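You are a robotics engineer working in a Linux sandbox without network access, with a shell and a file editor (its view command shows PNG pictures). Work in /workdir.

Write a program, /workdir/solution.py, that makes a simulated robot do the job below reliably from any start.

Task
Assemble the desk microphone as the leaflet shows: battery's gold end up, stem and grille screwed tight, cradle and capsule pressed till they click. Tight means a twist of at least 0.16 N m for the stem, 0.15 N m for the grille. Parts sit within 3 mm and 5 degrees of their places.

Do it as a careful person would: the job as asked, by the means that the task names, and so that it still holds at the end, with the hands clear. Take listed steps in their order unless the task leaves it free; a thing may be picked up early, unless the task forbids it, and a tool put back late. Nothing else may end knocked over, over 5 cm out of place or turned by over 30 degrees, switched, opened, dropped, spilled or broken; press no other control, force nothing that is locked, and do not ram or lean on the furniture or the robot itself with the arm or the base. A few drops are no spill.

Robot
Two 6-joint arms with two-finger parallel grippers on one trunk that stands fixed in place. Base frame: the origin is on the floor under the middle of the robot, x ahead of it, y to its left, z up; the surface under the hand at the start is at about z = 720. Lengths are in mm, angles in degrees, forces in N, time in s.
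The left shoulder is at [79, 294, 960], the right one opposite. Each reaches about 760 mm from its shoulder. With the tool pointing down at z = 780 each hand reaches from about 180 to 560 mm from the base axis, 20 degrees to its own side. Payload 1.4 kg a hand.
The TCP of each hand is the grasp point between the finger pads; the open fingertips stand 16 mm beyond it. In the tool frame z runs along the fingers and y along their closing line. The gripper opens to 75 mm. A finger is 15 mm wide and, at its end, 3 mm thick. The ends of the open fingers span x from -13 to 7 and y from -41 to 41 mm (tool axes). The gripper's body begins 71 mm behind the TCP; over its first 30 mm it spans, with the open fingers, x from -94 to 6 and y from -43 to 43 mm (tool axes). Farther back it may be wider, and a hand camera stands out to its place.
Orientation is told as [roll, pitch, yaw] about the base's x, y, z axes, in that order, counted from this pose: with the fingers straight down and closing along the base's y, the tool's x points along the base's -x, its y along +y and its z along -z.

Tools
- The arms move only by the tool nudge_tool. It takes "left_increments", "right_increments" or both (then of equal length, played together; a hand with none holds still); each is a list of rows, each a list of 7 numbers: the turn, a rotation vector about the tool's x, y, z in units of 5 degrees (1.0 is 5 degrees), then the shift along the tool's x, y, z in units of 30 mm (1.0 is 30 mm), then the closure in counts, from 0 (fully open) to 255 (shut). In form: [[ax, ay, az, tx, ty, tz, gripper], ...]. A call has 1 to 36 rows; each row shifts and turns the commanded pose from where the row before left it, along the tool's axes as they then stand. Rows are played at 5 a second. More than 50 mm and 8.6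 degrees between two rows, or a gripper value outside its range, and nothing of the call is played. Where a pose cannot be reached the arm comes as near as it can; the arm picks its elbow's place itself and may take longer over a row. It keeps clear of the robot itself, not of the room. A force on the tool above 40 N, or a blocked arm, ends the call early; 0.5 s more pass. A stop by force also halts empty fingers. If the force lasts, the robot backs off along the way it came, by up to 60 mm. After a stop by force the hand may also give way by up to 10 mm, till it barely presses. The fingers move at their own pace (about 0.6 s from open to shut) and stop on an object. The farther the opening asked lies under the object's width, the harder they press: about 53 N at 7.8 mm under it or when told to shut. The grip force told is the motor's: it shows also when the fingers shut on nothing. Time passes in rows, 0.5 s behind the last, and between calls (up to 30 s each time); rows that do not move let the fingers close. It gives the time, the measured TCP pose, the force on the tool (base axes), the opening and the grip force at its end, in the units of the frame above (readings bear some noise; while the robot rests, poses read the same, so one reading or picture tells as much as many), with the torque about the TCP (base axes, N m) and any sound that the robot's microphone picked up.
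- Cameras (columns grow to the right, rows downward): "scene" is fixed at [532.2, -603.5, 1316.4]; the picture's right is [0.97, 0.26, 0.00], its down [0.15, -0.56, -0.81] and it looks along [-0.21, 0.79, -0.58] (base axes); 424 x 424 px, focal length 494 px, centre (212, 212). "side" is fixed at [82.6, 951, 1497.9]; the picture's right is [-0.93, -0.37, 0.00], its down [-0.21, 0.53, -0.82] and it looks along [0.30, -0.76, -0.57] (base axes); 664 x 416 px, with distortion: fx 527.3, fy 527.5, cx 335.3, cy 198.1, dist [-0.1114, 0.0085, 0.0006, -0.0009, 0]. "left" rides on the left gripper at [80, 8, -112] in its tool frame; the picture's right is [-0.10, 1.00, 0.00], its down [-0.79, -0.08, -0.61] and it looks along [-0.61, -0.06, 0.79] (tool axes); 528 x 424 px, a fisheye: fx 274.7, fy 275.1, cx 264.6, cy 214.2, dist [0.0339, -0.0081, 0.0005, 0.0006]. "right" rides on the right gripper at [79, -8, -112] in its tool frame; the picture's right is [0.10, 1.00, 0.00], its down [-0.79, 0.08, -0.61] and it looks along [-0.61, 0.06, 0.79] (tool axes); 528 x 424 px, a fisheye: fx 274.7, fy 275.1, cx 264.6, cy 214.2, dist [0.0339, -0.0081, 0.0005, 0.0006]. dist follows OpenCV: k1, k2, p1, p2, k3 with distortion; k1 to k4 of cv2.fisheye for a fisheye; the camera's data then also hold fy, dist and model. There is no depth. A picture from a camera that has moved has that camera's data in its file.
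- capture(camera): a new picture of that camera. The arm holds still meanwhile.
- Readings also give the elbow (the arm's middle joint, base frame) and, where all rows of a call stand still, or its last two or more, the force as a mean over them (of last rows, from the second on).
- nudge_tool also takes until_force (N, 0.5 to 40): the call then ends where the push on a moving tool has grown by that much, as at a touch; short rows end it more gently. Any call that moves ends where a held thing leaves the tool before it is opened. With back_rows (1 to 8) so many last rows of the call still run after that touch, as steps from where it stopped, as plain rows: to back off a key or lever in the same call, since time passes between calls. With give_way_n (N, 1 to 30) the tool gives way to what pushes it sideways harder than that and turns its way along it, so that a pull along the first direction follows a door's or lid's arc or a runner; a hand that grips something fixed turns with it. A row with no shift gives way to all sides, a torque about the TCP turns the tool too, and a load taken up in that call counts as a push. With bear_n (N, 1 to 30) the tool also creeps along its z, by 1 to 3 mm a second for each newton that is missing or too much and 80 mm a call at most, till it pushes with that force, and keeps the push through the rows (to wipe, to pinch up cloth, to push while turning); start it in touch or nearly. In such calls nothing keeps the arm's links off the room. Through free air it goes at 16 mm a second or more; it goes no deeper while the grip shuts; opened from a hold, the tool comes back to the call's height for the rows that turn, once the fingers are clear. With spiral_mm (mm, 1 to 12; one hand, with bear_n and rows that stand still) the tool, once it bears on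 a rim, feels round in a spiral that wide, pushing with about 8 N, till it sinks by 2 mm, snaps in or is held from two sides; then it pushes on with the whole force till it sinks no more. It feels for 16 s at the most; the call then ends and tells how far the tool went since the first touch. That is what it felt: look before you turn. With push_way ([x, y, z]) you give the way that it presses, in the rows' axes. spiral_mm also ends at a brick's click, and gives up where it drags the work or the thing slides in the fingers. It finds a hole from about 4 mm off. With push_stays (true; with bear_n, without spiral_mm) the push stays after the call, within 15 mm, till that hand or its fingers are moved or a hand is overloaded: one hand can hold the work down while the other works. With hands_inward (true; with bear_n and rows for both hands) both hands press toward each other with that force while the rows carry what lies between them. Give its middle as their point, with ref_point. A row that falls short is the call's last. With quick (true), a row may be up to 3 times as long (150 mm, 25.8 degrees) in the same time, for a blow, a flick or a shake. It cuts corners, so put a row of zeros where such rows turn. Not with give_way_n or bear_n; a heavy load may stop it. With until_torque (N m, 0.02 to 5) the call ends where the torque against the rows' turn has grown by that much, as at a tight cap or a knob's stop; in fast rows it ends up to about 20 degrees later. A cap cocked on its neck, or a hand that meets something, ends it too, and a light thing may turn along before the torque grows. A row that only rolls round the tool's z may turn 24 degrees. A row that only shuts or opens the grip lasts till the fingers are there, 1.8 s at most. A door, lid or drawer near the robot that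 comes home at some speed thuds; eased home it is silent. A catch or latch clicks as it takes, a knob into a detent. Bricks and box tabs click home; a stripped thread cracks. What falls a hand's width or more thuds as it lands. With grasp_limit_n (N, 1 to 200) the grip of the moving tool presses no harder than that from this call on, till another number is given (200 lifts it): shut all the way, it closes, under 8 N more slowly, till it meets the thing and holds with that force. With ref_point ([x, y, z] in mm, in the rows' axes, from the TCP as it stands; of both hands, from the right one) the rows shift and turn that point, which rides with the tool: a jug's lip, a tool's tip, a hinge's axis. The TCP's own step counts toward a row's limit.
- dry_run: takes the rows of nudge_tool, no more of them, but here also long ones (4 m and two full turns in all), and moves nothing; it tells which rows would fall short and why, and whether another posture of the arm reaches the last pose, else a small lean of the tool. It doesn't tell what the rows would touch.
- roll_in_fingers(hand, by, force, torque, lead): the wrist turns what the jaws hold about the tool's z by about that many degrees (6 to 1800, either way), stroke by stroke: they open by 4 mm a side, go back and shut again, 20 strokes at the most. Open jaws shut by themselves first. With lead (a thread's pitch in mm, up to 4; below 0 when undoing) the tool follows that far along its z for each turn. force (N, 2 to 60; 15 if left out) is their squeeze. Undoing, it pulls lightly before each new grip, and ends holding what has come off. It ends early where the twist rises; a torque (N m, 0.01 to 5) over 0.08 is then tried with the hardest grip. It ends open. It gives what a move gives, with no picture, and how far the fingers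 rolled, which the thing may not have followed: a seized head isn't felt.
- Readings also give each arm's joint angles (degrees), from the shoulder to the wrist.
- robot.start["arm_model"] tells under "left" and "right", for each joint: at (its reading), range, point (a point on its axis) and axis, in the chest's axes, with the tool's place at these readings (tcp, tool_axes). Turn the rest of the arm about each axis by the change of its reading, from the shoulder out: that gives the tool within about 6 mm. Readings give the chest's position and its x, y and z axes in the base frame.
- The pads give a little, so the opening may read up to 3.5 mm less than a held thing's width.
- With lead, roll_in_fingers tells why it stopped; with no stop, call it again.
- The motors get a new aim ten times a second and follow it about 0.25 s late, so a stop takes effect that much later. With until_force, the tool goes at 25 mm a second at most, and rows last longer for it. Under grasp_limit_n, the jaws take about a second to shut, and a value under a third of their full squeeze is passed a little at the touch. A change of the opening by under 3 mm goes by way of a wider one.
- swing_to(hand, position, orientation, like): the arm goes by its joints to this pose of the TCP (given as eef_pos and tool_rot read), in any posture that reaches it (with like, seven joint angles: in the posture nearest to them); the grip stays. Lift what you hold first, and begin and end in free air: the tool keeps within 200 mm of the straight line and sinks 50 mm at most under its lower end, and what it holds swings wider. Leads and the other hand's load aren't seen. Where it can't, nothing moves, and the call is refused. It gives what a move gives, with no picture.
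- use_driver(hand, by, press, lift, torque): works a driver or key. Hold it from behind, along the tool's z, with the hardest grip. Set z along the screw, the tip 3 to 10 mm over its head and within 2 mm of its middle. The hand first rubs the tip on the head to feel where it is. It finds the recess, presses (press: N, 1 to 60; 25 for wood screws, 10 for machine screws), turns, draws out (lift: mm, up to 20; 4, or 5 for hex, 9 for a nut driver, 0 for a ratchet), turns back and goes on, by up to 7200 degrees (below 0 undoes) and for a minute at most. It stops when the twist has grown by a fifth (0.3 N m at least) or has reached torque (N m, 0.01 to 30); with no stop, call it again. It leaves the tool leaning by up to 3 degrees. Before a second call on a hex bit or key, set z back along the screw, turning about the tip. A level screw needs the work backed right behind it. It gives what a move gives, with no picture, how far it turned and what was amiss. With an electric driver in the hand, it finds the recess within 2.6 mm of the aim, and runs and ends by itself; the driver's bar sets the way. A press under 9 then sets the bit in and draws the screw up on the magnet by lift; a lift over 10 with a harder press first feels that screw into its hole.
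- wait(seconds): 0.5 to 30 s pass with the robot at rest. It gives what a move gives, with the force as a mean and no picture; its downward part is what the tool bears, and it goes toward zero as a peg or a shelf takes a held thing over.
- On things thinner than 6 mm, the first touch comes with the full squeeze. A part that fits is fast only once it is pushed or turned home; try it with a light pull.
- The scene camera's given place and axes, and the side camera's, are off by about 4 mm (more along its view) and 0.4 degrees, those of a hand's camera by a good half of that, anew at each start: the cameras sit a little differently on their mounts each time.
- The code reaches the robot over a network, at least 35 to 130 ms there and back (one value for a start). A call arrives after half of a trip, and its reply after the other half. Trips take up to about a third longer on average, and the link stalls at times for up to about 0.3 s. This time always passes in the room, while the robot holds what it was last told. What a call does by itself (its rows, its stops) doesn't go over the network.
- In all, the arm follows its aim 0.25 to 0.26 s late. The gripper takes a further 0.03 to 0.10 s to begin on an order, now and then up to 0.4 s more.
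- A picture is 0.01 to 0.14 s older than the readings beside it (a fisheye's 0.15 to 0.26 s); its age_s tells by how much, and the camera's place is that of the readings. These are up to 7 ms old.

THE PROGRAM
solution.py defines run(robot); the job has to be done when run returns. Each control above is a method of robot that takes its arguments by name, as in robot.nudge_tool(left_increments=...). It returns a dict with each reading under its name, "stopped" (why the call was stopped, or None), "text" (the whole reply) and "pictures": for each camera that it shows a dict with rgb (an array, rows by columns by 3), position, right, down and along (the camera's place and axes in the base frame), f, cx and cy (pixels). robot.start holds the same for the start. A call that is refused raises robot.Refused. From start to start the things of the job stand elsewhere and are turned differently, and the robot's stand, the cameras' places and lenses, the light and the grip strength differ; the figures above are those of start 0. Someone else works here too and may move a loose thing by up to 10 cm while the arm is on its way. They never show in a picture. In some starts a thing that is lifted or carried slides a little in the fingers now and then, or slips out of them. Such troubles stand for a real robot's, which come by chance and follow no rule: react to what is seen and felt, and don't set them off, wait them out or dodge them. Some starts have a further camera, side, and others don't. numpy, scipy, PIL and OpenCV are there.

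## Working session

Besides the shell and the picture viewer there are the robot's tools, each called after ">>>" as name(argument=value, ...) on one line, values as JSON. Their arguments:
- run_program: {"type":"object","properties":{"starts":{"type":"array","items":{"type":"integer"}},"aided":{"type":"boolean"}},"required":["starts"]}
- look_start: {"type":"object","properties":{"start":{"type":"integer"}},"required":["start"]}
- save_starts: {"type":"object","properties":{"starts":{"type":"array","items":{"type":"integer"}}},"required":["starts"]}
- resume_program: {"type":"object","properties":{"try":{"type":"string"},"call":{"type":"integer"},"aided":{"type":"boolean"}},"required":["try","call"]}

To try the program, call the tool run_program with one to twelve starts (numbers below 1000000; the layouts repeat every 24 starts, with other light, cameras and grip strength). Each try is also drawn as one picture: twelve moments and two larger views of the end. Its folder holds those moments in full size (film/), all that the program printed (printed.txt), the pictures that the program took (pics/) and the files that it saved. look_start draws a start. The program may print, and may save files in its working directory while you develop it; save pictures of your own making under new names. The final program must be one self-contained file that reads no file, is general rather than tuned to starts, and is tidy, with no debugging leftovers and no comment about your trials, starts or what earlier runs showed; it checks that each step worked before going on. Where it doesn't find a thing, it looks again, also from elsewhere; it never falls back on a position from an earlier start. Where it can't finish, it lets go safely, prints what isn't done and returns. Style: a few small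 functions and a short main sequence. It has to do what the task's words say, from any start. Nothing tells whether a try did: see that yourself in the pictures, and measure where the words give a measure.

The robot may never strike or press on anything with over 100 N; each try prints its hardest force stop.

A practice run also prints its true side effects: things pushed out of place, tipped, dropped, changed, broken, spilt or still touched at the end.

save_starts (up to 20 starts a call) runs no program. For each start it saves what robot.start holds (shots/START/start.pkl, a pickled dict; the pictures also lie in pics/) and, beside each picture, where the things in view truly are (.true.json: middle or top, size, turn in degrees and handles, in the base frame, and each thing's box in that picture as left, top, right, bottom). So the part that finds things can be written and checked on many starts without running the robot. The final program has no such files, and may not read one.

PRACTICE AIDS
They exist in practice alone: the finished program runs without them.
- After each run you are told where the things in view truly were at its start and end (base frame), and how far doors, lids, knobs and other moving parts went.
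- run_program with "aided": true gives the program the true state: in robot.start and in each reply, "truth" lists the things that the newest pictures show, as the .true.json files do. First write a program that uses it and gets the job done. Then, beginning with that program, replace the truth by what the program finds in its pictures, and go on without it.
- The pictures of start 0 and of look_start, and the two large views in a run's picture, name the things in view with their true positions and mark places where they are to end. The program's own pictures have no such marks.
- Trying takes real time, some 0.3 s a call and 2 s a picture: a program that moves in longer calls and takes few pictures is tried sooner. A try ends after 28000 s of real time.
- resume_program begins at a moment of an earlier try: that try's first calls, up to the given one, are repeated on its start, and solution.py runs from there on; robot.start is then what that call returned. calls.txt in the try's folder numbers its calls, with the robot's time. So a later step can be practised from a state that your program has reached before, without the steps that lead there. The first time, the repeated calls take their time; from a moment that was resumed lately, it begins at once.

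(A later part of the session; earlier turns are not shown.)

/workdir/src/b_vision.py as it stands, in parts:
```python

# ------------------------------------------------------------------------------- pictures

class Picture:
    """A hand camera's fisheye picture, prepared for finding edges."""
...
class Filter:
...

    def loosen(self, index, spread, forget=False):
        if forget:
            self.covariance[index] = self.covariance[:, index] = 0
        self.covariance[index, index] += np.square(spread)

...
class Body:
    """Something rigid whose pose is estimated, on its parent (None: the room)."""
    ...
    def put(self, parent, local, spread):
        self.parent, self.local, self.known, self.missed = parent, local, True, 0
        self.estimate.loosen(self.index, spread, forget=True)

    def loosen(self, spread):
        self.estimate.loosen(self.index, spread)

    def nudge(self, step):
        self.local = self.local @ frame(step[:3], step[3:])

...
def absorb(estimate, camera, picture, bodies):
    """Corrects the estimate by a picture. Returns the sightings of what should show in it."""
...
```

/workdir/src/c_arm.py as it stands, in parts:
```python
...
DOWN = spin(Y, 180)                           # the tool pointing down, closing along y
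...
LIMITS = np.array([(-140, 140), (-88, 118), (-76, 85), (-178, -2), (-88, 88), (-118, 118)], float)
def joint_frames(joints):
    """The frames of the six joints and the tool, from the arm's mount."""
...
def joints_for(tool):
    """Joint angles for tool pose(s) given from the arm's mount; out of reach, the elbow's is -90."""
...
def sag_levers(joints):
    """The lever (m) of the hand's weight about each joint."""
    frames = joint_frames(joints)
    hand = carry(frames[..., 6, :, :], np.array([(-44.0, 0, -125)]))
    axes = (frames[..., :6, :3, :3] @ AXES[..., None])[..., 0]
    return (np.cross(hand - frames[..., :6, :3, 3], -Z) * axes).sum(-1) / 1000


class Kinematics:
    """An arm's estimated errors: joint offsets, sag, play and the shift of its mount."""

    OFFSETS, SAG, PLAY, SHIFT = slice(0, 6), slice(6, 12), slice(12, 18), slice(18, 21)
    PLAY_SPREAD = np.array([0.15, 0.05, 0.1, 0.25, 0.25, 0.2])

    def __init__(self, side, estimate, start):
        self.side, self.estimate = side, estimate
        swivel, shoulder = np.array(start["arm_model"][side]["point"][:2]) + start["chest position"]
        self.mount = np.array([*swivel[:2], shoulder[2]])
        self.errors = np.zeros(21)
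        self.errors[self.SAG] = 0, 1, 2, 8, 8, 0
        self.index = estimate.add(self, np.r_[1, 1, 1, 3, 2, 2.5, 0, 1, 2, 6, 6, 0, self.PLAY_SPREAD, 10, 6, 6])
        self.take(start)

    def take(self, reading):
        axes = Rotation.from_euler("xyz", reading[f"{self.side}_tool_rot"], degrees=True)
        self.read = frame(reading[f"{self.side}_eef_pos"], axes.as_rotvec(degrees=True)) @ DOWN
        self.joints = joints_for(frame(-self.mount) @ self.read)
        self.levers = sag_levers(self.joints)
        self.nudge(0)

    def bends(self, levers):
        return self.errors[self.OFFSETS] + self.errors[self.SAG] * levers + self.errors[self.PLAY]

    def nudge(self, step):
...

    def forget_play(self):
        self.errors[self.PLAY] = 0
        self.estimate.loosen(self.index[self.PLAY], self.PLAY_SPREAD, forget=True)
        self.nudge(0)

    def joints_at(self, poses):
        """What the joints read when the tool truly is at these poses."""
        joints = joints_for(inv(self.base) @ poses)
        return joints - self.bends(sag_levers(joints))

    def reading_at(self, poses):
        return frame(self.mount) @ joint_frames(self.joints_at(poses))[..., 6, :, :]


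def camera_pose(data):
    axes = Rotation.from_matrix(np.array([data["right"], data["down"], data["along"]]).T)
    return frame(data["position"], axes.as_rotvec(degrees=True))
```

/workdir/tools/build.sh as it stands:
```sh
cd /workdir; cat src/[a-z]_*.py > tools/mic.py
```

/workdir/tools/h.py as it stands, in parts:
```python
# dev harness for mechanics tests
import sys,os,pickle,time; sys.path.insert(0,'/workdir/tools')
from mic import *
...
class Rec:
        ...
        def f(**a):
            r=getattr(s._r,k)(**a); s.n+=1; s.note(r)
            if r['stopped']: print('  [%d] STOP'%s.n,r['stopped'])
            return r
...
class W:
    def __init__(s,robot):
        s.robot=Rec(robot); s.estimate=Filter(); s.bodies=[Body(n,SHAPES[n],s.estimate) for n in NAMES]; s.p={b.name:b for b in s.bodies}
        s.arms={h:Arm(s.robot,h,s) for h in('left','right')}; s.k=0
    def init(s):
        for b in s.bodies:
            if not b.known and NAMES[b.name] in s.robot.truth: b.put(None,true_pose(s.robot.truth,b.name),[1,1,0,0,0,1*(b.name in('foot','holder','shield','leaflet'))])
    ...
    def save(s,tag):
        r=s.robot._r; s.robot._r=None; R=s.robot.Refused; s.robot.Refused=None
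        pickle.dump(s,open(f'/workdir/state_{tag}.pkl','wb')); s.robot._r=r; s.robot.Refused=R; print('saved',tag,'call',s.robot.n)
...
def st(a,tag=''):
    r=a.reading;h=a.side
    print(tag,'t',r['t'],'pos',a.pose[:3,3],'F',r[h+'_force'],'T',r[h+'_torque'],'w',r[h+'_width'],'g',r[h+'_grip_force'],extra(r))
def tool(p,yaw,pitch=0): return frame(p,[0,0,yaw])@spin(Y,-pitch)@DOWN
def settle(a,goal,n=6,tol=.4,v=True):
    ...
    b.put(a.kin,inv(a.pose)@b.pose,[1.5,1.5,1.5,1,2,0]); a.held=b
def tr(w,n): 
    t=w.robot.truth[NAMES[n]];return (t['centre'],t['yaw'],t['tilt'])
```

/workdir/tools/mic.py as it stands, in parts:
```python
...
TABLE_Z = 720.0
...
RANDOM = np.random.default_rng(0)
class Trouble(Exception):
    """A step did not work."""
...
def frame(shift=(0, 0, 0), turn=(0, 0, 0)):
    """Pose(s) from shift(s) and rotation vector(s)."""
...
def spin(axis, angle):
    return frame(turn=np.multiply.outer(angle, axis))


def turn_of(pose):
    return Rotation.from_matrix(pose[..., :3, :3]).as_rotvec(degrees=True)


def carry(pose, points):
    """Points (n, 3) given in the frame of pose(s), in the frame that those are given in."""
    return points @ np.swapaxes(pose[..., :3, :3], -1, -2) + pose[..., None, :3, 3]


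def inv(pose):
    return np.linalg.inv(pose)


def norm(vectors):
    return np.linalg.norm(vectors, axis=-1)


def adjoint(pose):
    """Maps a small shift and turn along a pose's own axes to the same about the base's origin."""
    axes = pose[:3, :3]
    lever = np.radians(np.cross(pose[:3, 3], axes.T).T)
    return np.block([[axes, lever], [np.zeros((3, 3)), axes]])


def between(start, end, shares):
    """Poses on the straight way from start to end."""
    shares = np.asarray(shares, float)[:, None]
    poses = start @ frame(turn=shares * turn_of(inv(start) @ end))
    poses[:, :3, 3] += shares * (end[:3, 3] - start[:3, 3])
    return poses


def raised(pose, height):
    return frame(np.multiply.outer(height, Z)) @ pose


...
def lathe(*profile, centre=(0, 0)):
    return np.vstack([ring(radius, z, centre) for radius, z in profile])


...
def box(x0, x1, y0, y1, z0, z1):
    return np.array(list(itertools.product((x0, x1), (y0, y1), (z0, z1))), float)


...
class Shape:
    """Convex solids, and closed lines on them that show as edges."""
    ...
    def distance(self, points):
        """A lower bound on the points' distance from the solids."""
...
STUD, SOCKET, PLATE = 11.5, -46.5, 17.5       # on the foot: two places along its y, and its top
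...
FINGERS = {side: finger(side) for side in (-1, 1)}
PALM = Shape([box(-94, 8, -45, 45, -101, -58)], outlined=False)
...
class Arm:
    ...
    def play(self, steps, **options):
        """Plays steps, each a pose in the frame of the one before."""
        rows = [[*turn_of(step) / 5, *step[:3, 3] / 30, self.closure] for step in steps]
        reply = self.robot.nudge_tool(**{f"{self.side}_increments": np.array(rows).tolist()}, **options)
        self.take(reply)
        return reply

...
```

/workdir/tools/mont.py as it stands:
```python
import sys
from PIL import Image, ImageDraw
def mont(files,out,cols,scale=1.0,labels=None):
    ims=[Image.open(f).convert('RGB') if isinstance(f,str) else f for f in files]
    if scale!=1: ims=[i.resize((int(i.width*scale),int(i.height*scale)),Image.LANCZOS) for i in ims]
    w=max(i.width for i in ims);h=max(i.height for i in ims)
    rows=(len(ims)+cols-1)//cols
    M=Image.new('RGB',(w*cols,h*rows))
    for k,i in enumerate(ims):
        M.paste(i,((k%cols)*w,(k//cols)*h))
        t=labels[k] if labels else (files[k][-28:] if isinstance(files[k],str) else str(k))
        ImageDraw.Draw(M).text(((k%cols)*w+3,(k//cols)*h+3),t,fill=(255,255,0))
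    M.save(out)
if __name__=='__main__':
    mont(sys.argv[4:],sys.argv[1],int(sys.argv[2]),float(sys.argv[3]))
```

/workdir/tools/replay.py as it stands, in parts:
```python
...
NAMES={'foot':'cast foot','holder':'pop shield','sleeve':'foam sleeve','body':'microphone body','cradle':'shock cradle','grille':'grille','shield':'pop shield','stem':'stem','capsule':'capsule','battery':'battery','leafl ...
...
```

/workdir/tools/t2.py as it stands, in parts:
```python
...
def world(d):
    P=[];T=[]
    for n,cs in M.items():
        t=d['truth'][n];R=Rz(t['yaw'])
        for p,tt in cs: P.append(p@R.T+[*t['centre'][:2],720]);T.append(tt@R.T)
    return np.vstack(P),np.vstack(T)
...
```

View /workdir/view/a.png

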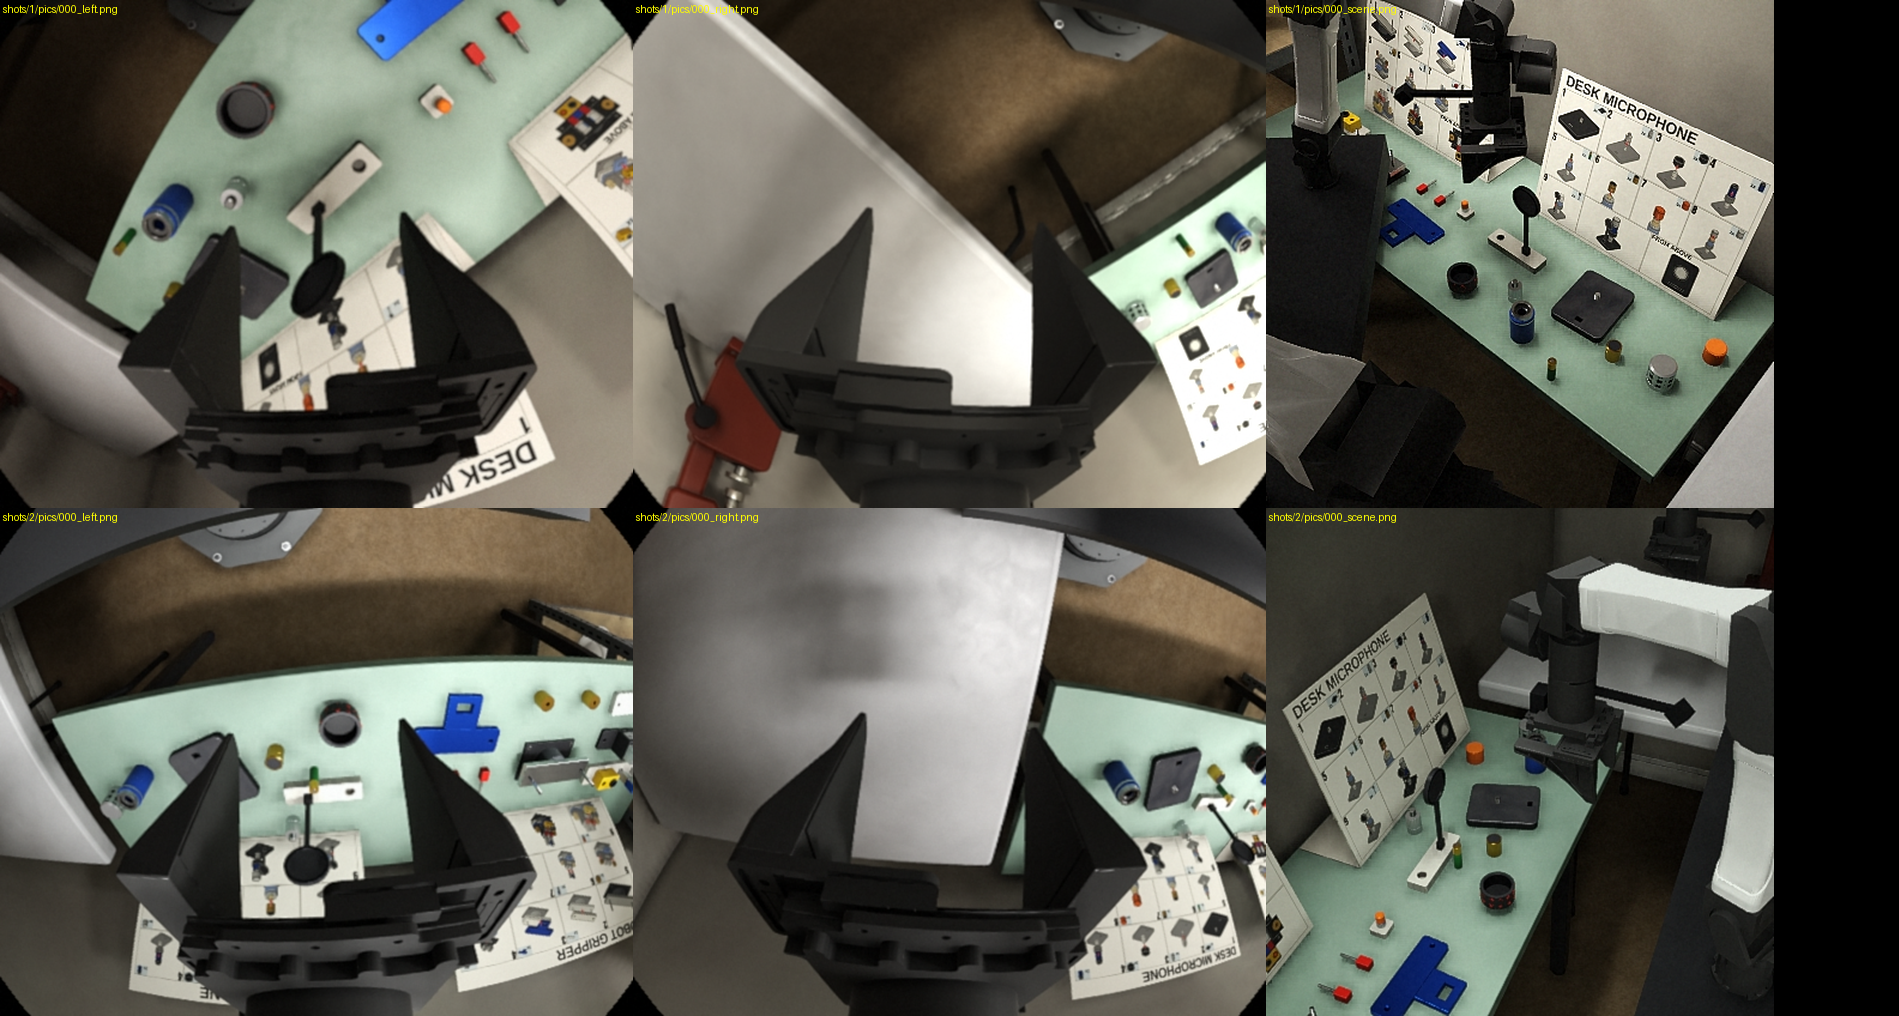

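```bash
cd /workdir; python - <<'EOF'
import re
p='src/b_vision.py';s=open(p).read()
s=s.replace('''    def loosen(self, spread):
        self.estimate.loosen(self.index, spread)

    def nudge(self, step):
        self.local''','''    def slacken(self, spread):
        """Lets the body have shifted and turned by so much in its parent's frame."""
        root = adjoint(inv(self.local)) * spread
        self.estimate.covariance[np.ix_(self.index, self.index)] += root @ root.T

    def nudge(self, step):
        self.local''')
open(p,'w').write(s)
p='src/c_arm.py';s=open(p).read()
s=s.replace('''        self.errors[self.SAG] = 0, 1, 2, 8, 8, 0
''','''        self.errors[self.SAG], self.joints = (0, 1, 2, 8, 8, 0), np.zeros(6)
''')
s=s.replace('''        self.joints = joints_for(frame(-self.mount) @ self.read)
        self.levers = sag_levers(self.joints)
        self.nudge(0)
''','''        joints = joints_for(frame(-self.mount) @ self.read)
        kept = 1 / (1 + abs(joints - self.joints) / 4)
        self.joints, self.levers = joints, sag_levers(joints)
        self.errors[self.PLAY] *= kept
        self.estimate.loosen(self.index[self.PLAY], self.PLAY_SPREAD * np.sqrt(1 - kept ** 2), kept)
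        self.nudge(0)
''')
s=s.replace('''    def forget_play(self):
        self.errors[self.PLAY] = 0
        self.estimate.loosen(self.index[self.PLAY], self.PLAY_SPREAD, forget=True)
        self.nudge(0)

    def joints_at(self, poses):
        """What the joints read when the tool truly is at these poses."""
        joints = joints_for(inv(self.base) @ poses)
        return joints - self.bends(sag_levers(joints))

    def reading_at(self, poses):
        return frame(self.mount) @ joint_frames(self.joints_at(poses))[..., 6, :, :]
''','''    def solve(self, poses):
        """The true joint angles that put the tool at these poses."""
        return joints_for(inv(self.base) @ poses)

    def readings_at(self, joints):
        """What the joints and the tool's pose read at these true joint angles."""
        joints = joints - self.bends(sag_levers(joints))
        return joints, frame(self.mount) @ joint_frames(joints)[..., 6, :, :]
''')
s=s.replace("PLAY_SPREAD = np.array([0.15, 0.05, 0.1, 0.25, 0.25, 0.2])","PLAY_SPREAD = np.array([0.25, 0.12, 0.18, 0.3, 0.3, 0.3])")
open(p,'w').write(s)
p='src/b_vision.py';s=open(p).read()
s=s.replace('''    def loosen(self, index, spread, forget=False):
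        if forget:
            self.covariance[index] = self.covariance[:, index] = 0
''','''    def loosen(self, index, spread, kept=0.0):
        """Keeps a share of these values' errors, and adds new ones."""
        self.covariance[:, index] *= kept
        self.covariance.T[:, index] *= kept
''')
s=s.replace("self.estimate.loosen(self.index, spread, forget=True)","self.estimate.loosen(self.index, spread)")
open(p,'w').write(s)
EOF
cat > src/d_move.py <<'EOF'


def beads(start, end, radius):
    """Balls (x, y, z, radius) that cover a rod."""
    count = int(norm(np.subtract(end, start)) / (1.2 * radius)) + 2
    return [[*point, radius] for point in np.linspace(start, end, count)]


def hand_balls(width):
    """Balls that cover the gripper and its camera, in the tool's frame."""
    balls = beads((-44, 0, -100), (-44, 0, -170), 33) + beads((0, 0, -122), (70, 0, -122), 10)
    for y in (-27, 0, 27):
        balls += beads((-77, y, -85), (-11, y, -85), 20)
    for z, front, back, radius in ((13, -6, 3, 2.5), (8, -9, 3, 3), (2, -13, 3, 3.5), (-6, -18, 3, 4),
                                   (-15, -24, 3, 5), (-27, -30, 1, 7), (-41, -38, -1, 10), (-58, -82, -2, 13)):
        for y in np.array((-1, 1)) * (width / 2 + 0.7 * radius):
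            balls += beads((front, y, z), (back, y, z), radius)
    return np.array(balls + [[92, 0, -122, 25]])


LINK_BALLS = {2: np.array(beads((0, 0, 30), (245, 0, 60), 34)),
              4: np.array([(55, 0, 0, 32), (0, 0, 0, 32), (0, 0, 74, 36)], float)}
PLATFORM = Shape([box(-100, 160, -450, 450, 780, 858)]
                 + [lathe((75, 858), (75, 1000), centre=(60, y)) for y in (-300, 300)], outlined=False)


def stance(point, heading, pitch=0):
    """The tool's pose at a point, with its fingers swung from straight down toward the heading."""
    return frame(point, np.multiply.outer(heading, Z)) @ spin(Y, -np.asarray(pitch)) @ DOWN


class Arm:
    """Moves one arm to true poses, clear of what is known, and looks through its camera."""

    def __init__(self, robot, side, world):
        self.robot, self.side, self.world = robot, side, world
        self.kin = Kinematics(side, world.estimate, robot.start)
        self.camera = Body("camera", None, world.estimate)
        mounted = inv(self.kin.read) @ camera_pose(robot.start["pictures"][side])
        self.camera.put(self.kin, mounted, [2.3] * 3 + [0.25] * 3)
        self.hand = [Body("hand", shape, world.estimate) for shape in (FINGERS[-1], FINGERS[1], PALM)]
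        self.rest = stance((240, 1.35 * self.kin.mount[1], 1000), 0)
        self.closure, self.held = 0, None
        self.take(robot.start)

    @property
    def pose(self):
        return self.kin.pose

    def reads(self, name):
        return np.array(self.reading[f"{self.side}_{name}"])

    def take(self, reading):
        self.reading = reading
        self.kin.take(reading)
        for body, side in zip(self.hand, (-1, 1, 0)):
            body.put(self.kin, frame(side * self.reads("width") / 2 * Y), [0, 0.3 * abs(side), 0, 0, 0, 0])

    def balls(self, joints, width):
        """Centres and radii of balls that cover the arm and what it holds."""
        frames = self.kin.base @ joint_frames(joints)
        groups = [(6, hand_balls(width)), *LINK_BALLS.items()]
        if self.held:
            groups.append((6, np.pad(carry(self.held.local, self.held.shape.edges[::9, :3]), ((0, 0), (0, 1)))))
        centres = [carry(frames[..., link, :, :], balls[:, :3]) for link, balls in groups]
        return np.concatenate(centres, -2), np.concatenate([balls[:, 3] for _, balls in groups])

    def gaps(self, joints, width, ignored=()):
        """Each ball's distance from the nearest obstacle."""
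        centres, radii = self.balls(joints, width)
        gaps = np.minimum(centres[..., 2] - TABLE_Z, PLATFORM.distance(centres) + 8)
        for body in self.world.bodies:
            if body.known and body is not self.held and body not in ignored:
                gaps = np.minimum(gaps, body.shape.distance(carry(inv(body.pose), centres)))
        for other in self.world.arms:
            if other is not self:
                theirs, sizes = other.balls(other.kin.joints, 75)
                gaps = np.minimum(gaps, (norm(centres[..., None, :] - theirs[sizes > 24]) - 75).min(-1))
        return gaps - radii

    def slack(self, joints):
        """How far the joints are from their limits."""
        read = joints - self.kin.bends(sag_levers(joints))
        return np.minimum(read - LIMITS[:, 0], LIMITS[:, 1] - read).min(-1)

    def room(self, poses, width, ignored=()):
        """How well the arm fits at these poses: 0 is touching or out of reach, 1 is ample."""
        joints = self.kin.solve(poses)
        room = (self.slack(joints) / 16).clip(0, 1)
        reached = room > 0
        if reached.any():
            gaps = self.gaps(joints[reached], width, ignored)
            ample = np.full(gaps.shape[-1], 30.0)
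            hand = hand_balls(width)
            ample[:len(hand)] = np.interp(-hand[:, 2], (-13, 60, 120), (6, 20, 30))
            room[reached] = np.minimum(room[reached], (gaps / ample).min(-1))
        return room

    def play(self, steps, **options):
        """Plays steps, each a pose in the frame of the one before."""
        rows = [[*turn_of(step) / 5, *step[:3, 3] / 30, self.closure] for step in steps]
        reply = self.robot.nudge_tool(**{f"{self.side}_increments": np.array(rows).tolist()}, **options)
        self.take(reply)
        return reply

    def follow(self, joints, **options):
        """Goes through true joint angles, a row for each."""
        poses = np.array([self.kin.read, *self.kin.readings_at(joints)[1]])
        steps = inv(poses[:-1]) @ poses[1:]
        for first in range(0, len(steps), 36):
            reply = self.play(steps[first:first + 36], **options)
            if reply["stopped"]:
                break
        return reply

    def line(self, goal, pace=12, **options):
        way = inv(self.pose) @ goal
        count = int(max(norm(way[:3, 3]) / pace, norm(turn_of(way)) / 5)) + 1
        return self.follow(self.kin.solve(between(self.pose, goal, np.arange(1, count + 1) / count)), **options)

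    def settle(self, goal, tolerance=1.0, tries=4):
        """Moves to a near pose and makes up for the joints' friction."""
        for _ in range(tries):
            miss = inv(goal) @ self.pose
            if norm(miss[:3, 3]) < tolerance and norm(turn_of(miss)) < 0.6 * tolerance:
                break
            self.line(goal)

    def leg(self, start, end, pace):
        """Joint angles from start to end, setting off and arriving gently."""
        poses = joint_frames(np.linspace(start, end, 6))[:, 6]
        steps = inv(poses[:-1]) @ poses[1:]
        count = int(7.9 * max(norm(steps[:, :3, 3]).max(), 6 * norm(turn_of(steps)).max()) / pace) + 2
        return start + np.outer(np.sin(np.arange(1, count + 1) * np.pi / 2 / count) ** 2, end - start)

    def way_to(self, goal, margin, detours):
        """The corners of a short way to the goal, in joint angles, or None."""
        ends, width = self.kin.solve(np.array([self.pose, goal])), self.reads("width")
        places, leasts = self.balls(ends, width)[0], self.gaps(ends, width)

        def clear(start, end):
            joints = self.leg(start, end, 22)
            gone = norm(self.balls(joints, width)[0][:, None] - places)
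            needed = np.minimum(leasts.min(1)[:, None] - 2 + 0.01 * margin * gone, margin).min(1)
            return (self.gaps(joints, width) > needed).all()

        def near(pose, end):
            inward = (self.kin.mount - pose[:3, 3]) * (1, 1, 0)
            shifts = RANDOM.uniform((-0.05, 0), (0.4, 260), (detours, 2)) @ np.array([inward, Z])
            shifts += RANDOM.normal(0, 0.15, (detours, 3)) * norm(shifts)[:, None]
            poses = frame(shifts) @ pose @ frame(np.outer(RANDOM.uniform(-40, 0, detours), Z))
            joints = self.kin.solve(poses @ spin(Y, RANDOM.normal(0, 0.08, detours) * norm(shifts)))
            return [end] + [via for via in joints[self.slack(joints) > 4] if clear(end, via)]

        ways = [np.array([ends[0], out, back, ends[1]])
                for out, back in itertools.product(near(self.pose, ends[0]), near(goal, ends[1]))]
        ways.sort(key=lambda way: norm(np.diff(way, axis=0) * (4, 4, 3, 2, 2, 1)).sum())
        return next((way for way in ways[:40] + ways[40::len(ways) // 150 + 1] if clear(*way[1:3])), None)

    def travel(self, goal):
        """Goes to a pose by a way that keeps clear of everything."""
        for margin, detours in ((25, 0), (25, 25), (18, 60), (8, 120)):
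            way = self.way_to(goal, margin, detours)
            if way is not None:
                legs = [self.leg(*ends, 36) for ends in zip(way, way[1:]) if norm(ends[1] - ends[0]) > 0]
                stopped = self.follow(np.vstack(legs))["stopped"] if legs else None
                if stopped:
                    raise Trouble(f"the {self.side} arm was {stopped}")
                return self.settle(goal, 2.0, 2)
        raise Trouble(f"the {self.side} arm has no clear way")

    def set_grip(self, width, **options):
        self.closure = float(np.clip(255 * (1 - width / 75), 0, 255))
        return self.play([np.eye(4)], **options)

    def look(self):
        picture = Picture(self.robot.capture(camera=self.side)["pictures"][self.side])
        bodies = self.hand + [body for body in self.world.bodies if body.known]
        return picture, absorb(self.world.estimate, self.camera, picture, bodies)
EOF
sh tools/build.sh
python - <<'EOF'
p='/workdir/tools/h.py';s=open(p).read()
s=s.replace("s.arms={h:Arm(s.robot,h,s) for h in('left','right')}","s.arms=[Arm(s.robot,h,s) for h in('left','right')]")
s=s[:s.index('def tool(')]+'''def tr(w,n): 
    t=w.robot.truth[NAMES[n]];return (t['centre'],t['yaw'],t['tilt'])
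'''
open(p,'w').write(s)
EOF
cat > solution.py <<'EOF'
import sys; sys.path.insert(0,'/workdir/tools')
from h import *
YAWS=np.arange(0,360,10.)
def pick(w,a,n,h,wd,force,pitch=0):
    b=w.p[n];G=stance(h*Z,0,pitch)
    for o in w.arms:
        if o is not a: o.travel(o.rest)
    c=b.pose@spin(Z,YAWS)@G; room=np.minimum(a.room(c,wd+20,[b]),a.room(c@frame(-40*Z),wd+20,[b]))
    room=room+.05*np.roll(room,1)+.05*np.roll(room,-1);y=YAWS[room.argmax()];print(n,'room',room.max())
    goal=lambda: b.pose@spin(Z,y)@G
    a.set_grip(wd+20);a.travel(goal()@frame(-40*Z));w.look(a,n+'_hover');a.settle(goal()@frame(-40*Z));a.line(goal());w.look(a,n+'_at');a.settle(goal())
    a.set_grip(0,grasp_limit_n=force);st(a,'shut')
    l=inv(G);l[[0,2],3]=(inv(a.pose)@b.pose)[[0,2],3];b.put(a.kin,l,np.zeros(6));b.slacken([1.5,.4,1.5,.5,2,.3]);a.held=b
    a.line(raised(a.pose,30));w.look(a,n+'_held');print('in hand',(l@inv(b.local))[:3,3],turn_of(l@inv(b.local)),tr(w,n))
def over(w,a,n,z,wd):
    b=a.held;f=w.p['foot']
    seat=lambda y,z: f.pose@frame([0,STUD,z])@spin(Z,y)@inv(b.local)
    a.held=None;room=a.room(seat(YAWS,z),wd+14,[b]);a.held=b
    room=room+.05*np.roll(room,1)+.05*np.roll(room,-1)+.05*np.roll(room,2)+.05*np.roll(room,-2);y=YAWS[room.argmax()];print('room',room.max())
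    a.travel(seat(y,z+25));w.look(a,n+'_over');a.line(seat(y,z))
    for k in range(2): w.look(a,n+'_near');a.settle(seat(y,z),.7)
    print('  truth',tr(w,n),'est',b.pose[:3,3],'aim',(f.pose@frame([0,STUD,z]))[:3,3],tr(w,'foot'))
def bear(w,a,force,rows=10,**k):
    r=a.play([np.eye(4)]*rows,bear_n=force,**k);st(a,'bear %d bottom %.1f'%(force,a.held.pose[2,3]-720))
def let(w,a,n,wd):
    b=a.held;a.set_grip(wd+14);st(a,'open');b.put(w.p['foot'],frame([0,STUD,b.pose[2,3]-720]),[.3,.3,3,0,0,0]);a.held=None
    a.line(raised(a.pose,35));w.look(a,n+'_done');print('DONE',n,tr(w,n),w.robot.truth[NAMES[n]]['foot_top_z'],b.local[:3,3])
def run(robot):
    w=W(robot); w.init(); L,R=w.arms; P=w.p
    w.look(L);w.look(R);L.travel(L.rest);w.look(L)
    pick(w,R,'stem',26,26,30,-15);over(w,R,'stem',35,26);pw=(R.pose[:3,:3].T@-Z).tolist();bear(w,R,5,push_way=pw);let(w,R,'stem',26)
    c=lambda y,z: R.kin.solve(stance((P['foot'].pose@frame([0,STUD,z]))[:3,3],y))
    R.travel(stance(P['stem'].pose[:3,3]+70*Z,100));R.follow(c(np.full(4,100),np.linspace(80,50,4)[-1]))
    for k in range(14):
        R.follow(c([100],50));R.set_grip(0,grasp_limit_n=30)
        r=R.follow(c(np.linspace(100,-60,22)[1:],R.pose[2,3]-720),bear_n=4,until_torque=.2)
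        if r['stopped']: break
        R.set_grip(40);R.follow(c(np.linspace(-60,100,22),50))
    R.set_grip(0,grasp_limit_n=200);R.play([spin(Z,3)]*6,bear_n=15);st(R,'tight');R.set_grip(40);R.line(raised(R.pose,60))
    P['stem'].put(P['foot'],frame([0,STUD,18]),[.2,.2,.5,0,0,0]);w.look(R,'stem');print(tr(w,'stem'))
    pick(w,L,'cradle',28,54,200);over(w,L,'cradle',71,54);w.save('c')
    for f in(5,10,15,20,25,30): bear(w,L,f)
    let(w,L,'cradle',54);w.save('d')
EOF
```

```text
(no output)
```

>>> run_program(starts=[23], aided=true)

```text
start 23: the program crashed; ended at 65 s after 45 calls; force stops 0; side effects: mic foot is still touched; picture: runs/012_start23/film.png
truly, at the start (base frame, mm): cast foot middle [367.0, 3.0, 735.0], turned 83.0 degrees; microphone body middle [319.0, 124.0, 755.0], turned -130.0 degrees; battery middle [298.0, -140.0, 745.0], turned -166.0 degrees; foam sleeve middle [250.0, -46.0, 736.0], turned 147.0 degrees; pop shield middle [400.0, 141.0, 812.0], turned -90.0 degrees; stem middle [253.0, -109.0, 744.0], turned -69.0 degrees; shock cradle middle [342.0, 223.0, 740.0], turned -11.0 degrees; capsule middle [478.0, 34.0, 736.0], turned 166.0 degrees; grille middle [370.0, -128.0, 743.0], turned 128.0 degrees; link plug middle [410.0, 315.0, 740.0], turned -90.0 degrees; leaflet middle [572.0, -52.0, 867.0], turned -91.0 degrees; camera bracket middle [300.0, 377.0, 725.0], turned -94.0 degrees; lock pin middle [414.0, 380.0, 727.0], turned -90.0 degrees; lock pin middle [414.0, 435.0, 727.0], turned -90.0 degrees; thumb nut middle [261.0, 510.0, 733.0], turned -90.0 degrees
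truly, at the end (base frame, mm): cast foot middle [347.0, 9.0, 735.0], turned 83.0 degrees; microphone body middle [319.0, 124.0, 755.0], turned -130.0 degrees; battery middle [298.0, -140.0, 745.0], turned -166.0 degrees; foam sleeve middle [250.0, -46.0, 736.0], turned 147.0 degrees; pop shield middle [400.0, 141.0, 812.0], turned -90.0 degrees; stem middle [323.0, 64.0, 751.0], turned 135.0 degrees; shock cradle middle [342.0, 223.0, 740.0], turned -11.0 degrees; capsule middle [478.0, 34.0, 736.0], turned 166.0 degrees; grille middle [370.0, -128.0, 743.0], turned 128.0 degrees; leaflet middle [572.0, -52.0, 867.0], turned -91.0 degrees; camera bracket middle [300.0, 377.0, 725.0], turned -94.0 degrees; thumb nut middle [261.0, 510.0, 733.0], turned -90.0 degrees; link plug middle [410.0, 315.0, 740.0], turned -90.0 degrees; lock pin middle [414.0, 380.0, 727.0], turned -90.0 degrees; lock pin middle [414.0, 435.0, 727.0], turned -90.0 degrees; leaflet middle [569.0, 560.0, 867.0], turned -90.0 degrees
0.89 -0.66] hand:0.68/0.67 hand:0.64/0.73 foot:0.81/0.70 slee:0.57/0.81 gril:0.54/0.84 stem:0.52/0.57 caps:0.78/0.93 batt:0.74/0.76 leaf:0.70/0.93
in hand [-0.52 -0.01 -0.01] [-0.01 -3.93  0.01] ([252.0, -111.0, 770.0], -70.0, 0)
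room 1.182104909463425
  look 6 stem_over jump [-0.88  0.78 -0.68] hand:0.66/0.67 hand:0.63/0.60 foot:0.84/0.96 hold:0.76/0.94 slee:0.80/0.99 crad:0.83/0.79 gril:0.66/0.87 shie:0.80/0.41 stem:0.71/0.62 caps:0.78/0.89 batt:0.78/0.90
  look 7 stem_near jump [ 0.82 -1.42  0.71] hand:0.59/0.61 hand:0.56/0.60 foot:0.85/0.94 hold:0.75/0.93 slee:0.81/1.00 crad:0.79/0.58 gril:0.62/0.84 shie:0.74/0.30! stem:0.75/0.68 caps:0.80/0.89 batt:0.80/0.90
  look 8 stem_near jump [ 0.01 -0.22 -1.62] hand:0.54/0.54 hand:0.54/0.52 foot:0.85/0.94 hold:0.75/0.94 slee:0.81/0.96 crad:0.81/0.61 gril:0.63/0.87 shie:0.75/0.21! stem:0.75/0.66 caps:0.80/0.86 batt:0.80/0.91
  truth ([356.0, 5.0, 779.0], -19.0, 4) est [355.8    5.14 755.4 ] aim [355.88   4.82 755.  ] ([367.0, 3.0, 735.0], 83.0, 0)
bear 5 bottom 29.8 t 39.5 pos [358.51   6.41 774.91] F [-3.4, -5.2, 5.3] T [0.02, 0.12, -0.01] w 25.0 g 26.9 []
open t 40.5 pos [358.36   6.37 768.2 ] F [-1.5, 0.3, 0.1] T [-0.05, 0.01, 0.0] w 40.0 g 0.0 []
  look 9 stem_done jump [ 0.28 -0.04 -0.62] hand:0.66/0.49 hand:0.72/0.83 foot:0.81/0.92 hold:0.76/0.94 slee:0.81/0.96 crad:0.79/0.74 gril:0.65/0.89 shie:0.77/0.38 stem:0.22/0.17! caps:0.79/0.90 batt:0.79/0.90 leaf:0.81/1.00
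DONE stem ([328.0, 24.0, 751.0], -143.0, 90) [734.0, 768.0] [ 0.   11.5  23.12]
Traceback (most recent call last):
  File "solution.py", line 36, in run
    r=R.follow(c(np.linspace(100,-60,22)[1:],R.pose[2,3]-720),bear_n=4,until_torque=.2)
  File "/workdir/tools/mic.py", line 612, in follow
    reply = self.play(steps[first:first + 36], **options)
  File "/workdir/tools/mic.py", line 603, in play
    reply = self.robot.nudge_tool(**{f"{self.side}_increments": np.array(rows).tolist()}, **options)
  File "/workdir/tools/h.py", line 15, in f
    r=getattr(s._r,k)(**a); s.n+=1; s.note(r)
Refused: row 1 steps farther than a row can; nothing moved
```

```bash
cd /workdir; cut -c1-210 $(ls -d runs/* | tail -1)/printed.txt
```

```text
  look 0  jump [2.47 4.47 3.19] hand:0.88/0.95 hand:0.91/1.00 foot:0.79/0.88 hold:0.77/0.95 slee:0.81/1.00 body:0.68/0.75 crad:0.74/0.76 gril:0.62/0.75 shie:0.77/0.73 stem:0.58/0.80 caps:0.79/0.88 batt:0.72/0.9
  look 1  jump [ 1.26 -3.91  2.28] hand:0.87/1.00 hand:0.84/0.91 foot:0.81/0.98 hold:0.74/0.96 slee:0.82/0.99 body:0.78/0.89 crad:0.82/0.81 gril:0.68/0.48 shie:0.81/0.87 stem:0.65/0.78 batt:0.75/0.74 leaf:0.73/
  look 2  jump [ 1.71 -3.12 -1.04] hand:0.92/1.00 hand:0.92/1.00 foot:0.75/0.79 hold:0.70/0.90 slee:0.79/0.99 body:0.70/0.75 crad:0.79/0.68 gril:0.57/0.81 shie:0.77/0.81 stem:0.50/0.72 caps:0.69/0.73 batt:0.72/
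stem room 1.0884252032069703
  look 3 stem_hover jump [ 3.78 -2.38 -3.41] hand:0.82/0.91 hand:0.75/0.91 foot:0.83/0.71 slee:0.58/0.74 gril:0.59/0.85 stem:0.71/0.68 caps:0.77/0.94 batt:0.69/0.77 leaf:0.75/1.00
  look 4 stem_at jump [ 0.11 -0.2   0.19] hand:0.82/0.93 hand:0.71/0.77 foot:0.81/0.75 slee:0.51/0.57 gril:0.56/0.81 stem:0.56/0.59 caps:0.76/0.90 batt:0.76/0.76
shut t 20.1 pos [ 253.23 -109.73  745.29] F [1.7, 0.8, 1.1] T [0.0, 0.0, -0.01] w 25.0 g 27.0 []
  look 5 stem_held jump [ 0.06 -0.89 -0.66] hand:0.68/0.67 hand:0.64/0.73 foot:0.81/0.70 slee:0.57/0.81 gril:0.54/0.84 stem:0.52/0.57 caps:0.78/0.93 batt:0.74/0.76 leaf:0.70/0.93
in hand [-0.52 -0.01 -0.01] [-0.01 -3.93  0.01] ([252.0, -111.0, 770.0], -70.0, 0)
room 1.182104909463425
  look 6 stem_over jump [-0.88  0.78 -0.68] hand:0.66/0.67 hand:0.63/0.60 foot:0.84/0.96 hold:0.76/0.94 slee:0.80/0.99 crad:0.83/0.79 gril:0.66/0.87 shie:0.80/0.41 stem:0.71/0.62 caps:0.78/0.89 batt:0.78/0.90
  look 7 stem_near jump [ 0.82 -1.42  0.71] hand:0.59/0.61 hand:0.56/0.60 foot:0.85/0.94 hold:0.75/0.93 slee:0.81/1.00 crad:0.79/0.58 gril:0.62/0.84 shie:0.74/0.30! stem:0.75/0.68 caps:0.80/0.89 batt:0.80/0.90
  look 8 stem_near jump [ 0.01 -0.22 -1.62] hand:0.54/0.54 hand:0.54/0.52 foot:0.85/0.94 hold:0.75/0.94 slee:0.81/0.96 crad:0.81/0.61 gril:0.63/0.87 shie:0.75/0.21! stem:0.75/0.66 caps:0.80/0.86 batt:0.80/0.91
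  truth ([356.0, 5.0, 779.0], -19.0, 4) est [355.8    5.14 755.4 ] aim [355.88   4.82 755.  ] ([367.0, 3.0, 735.0], 83.0, 0)
bear 5 bottom 29.8 t 39.5 pos [358.51   6.41 774.91] F [-3.4, -5.2, 5.3] T [0.02, 0.12, -0.01] w 25.0 g 26.9 []
open t 40.5 pos [358.36   6.37 768.2 ] F [-1.5, 0.3, 0.1] T [-0.05, 0.01, 0.0] w 40.0 g 0.0 []
  look 9 stem_done jump [ 0.28 -0.04 -0.62] hand:0.66/0.49 hand:0.72/0.83 foot:0.81/0.92 hold:0.76/0.94 slee:0.81/0.96 crad:0.79/0.74 gril:0.65/0.89 shie:0.77/0.38 stem:0.22/0.17! caps:0.79/0.90 batt:0.79/0.90 
DONE stem ([328.0, 24.0, 751.0], -143.0, 90) [734.0, 768.0] [ 0.   11.5  23.12]
Traceback (most recent call last):
  File "solution.py", line 36, in run
    r=R.follow(c(np.linspace(100,-60,22)[1:],R.pose[2,3]-720),bear_n=4,until_torque=.2)
  File "/workdir/tools/mic.py", line 612, in follow
    reply = self.play(steps[first:first + 36], **options)
  File "/workdir/tools/mic.py", line 603, in play
    reply = self.robot.nudge_tool(**{f"{self.side}_increments": np.array(rows).tolist()}, **options)
  File "/workdir/tools/h.py", line 15, in f
    r=getattr(s._r,k)(**a); s.n+=1; s.note(r)
Refused: row 1 steps farther than a row can; nothing moved
```

```bash
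cd /workdir; python - <<'EOF'
import sys,glob; sys.path.insert(0,'tools')
from mont import mont
from PIL import Image
d='runs/012_start23/'
f=sorted(glob.glob(d+'o0[3-8]*.png'))
mont([Image.open(x).crop((400,280,650,560)).resize((625,700),Image.LANCZOS) for x in f],'view/a.png',3)
EOF
```

```text
(no output)
```

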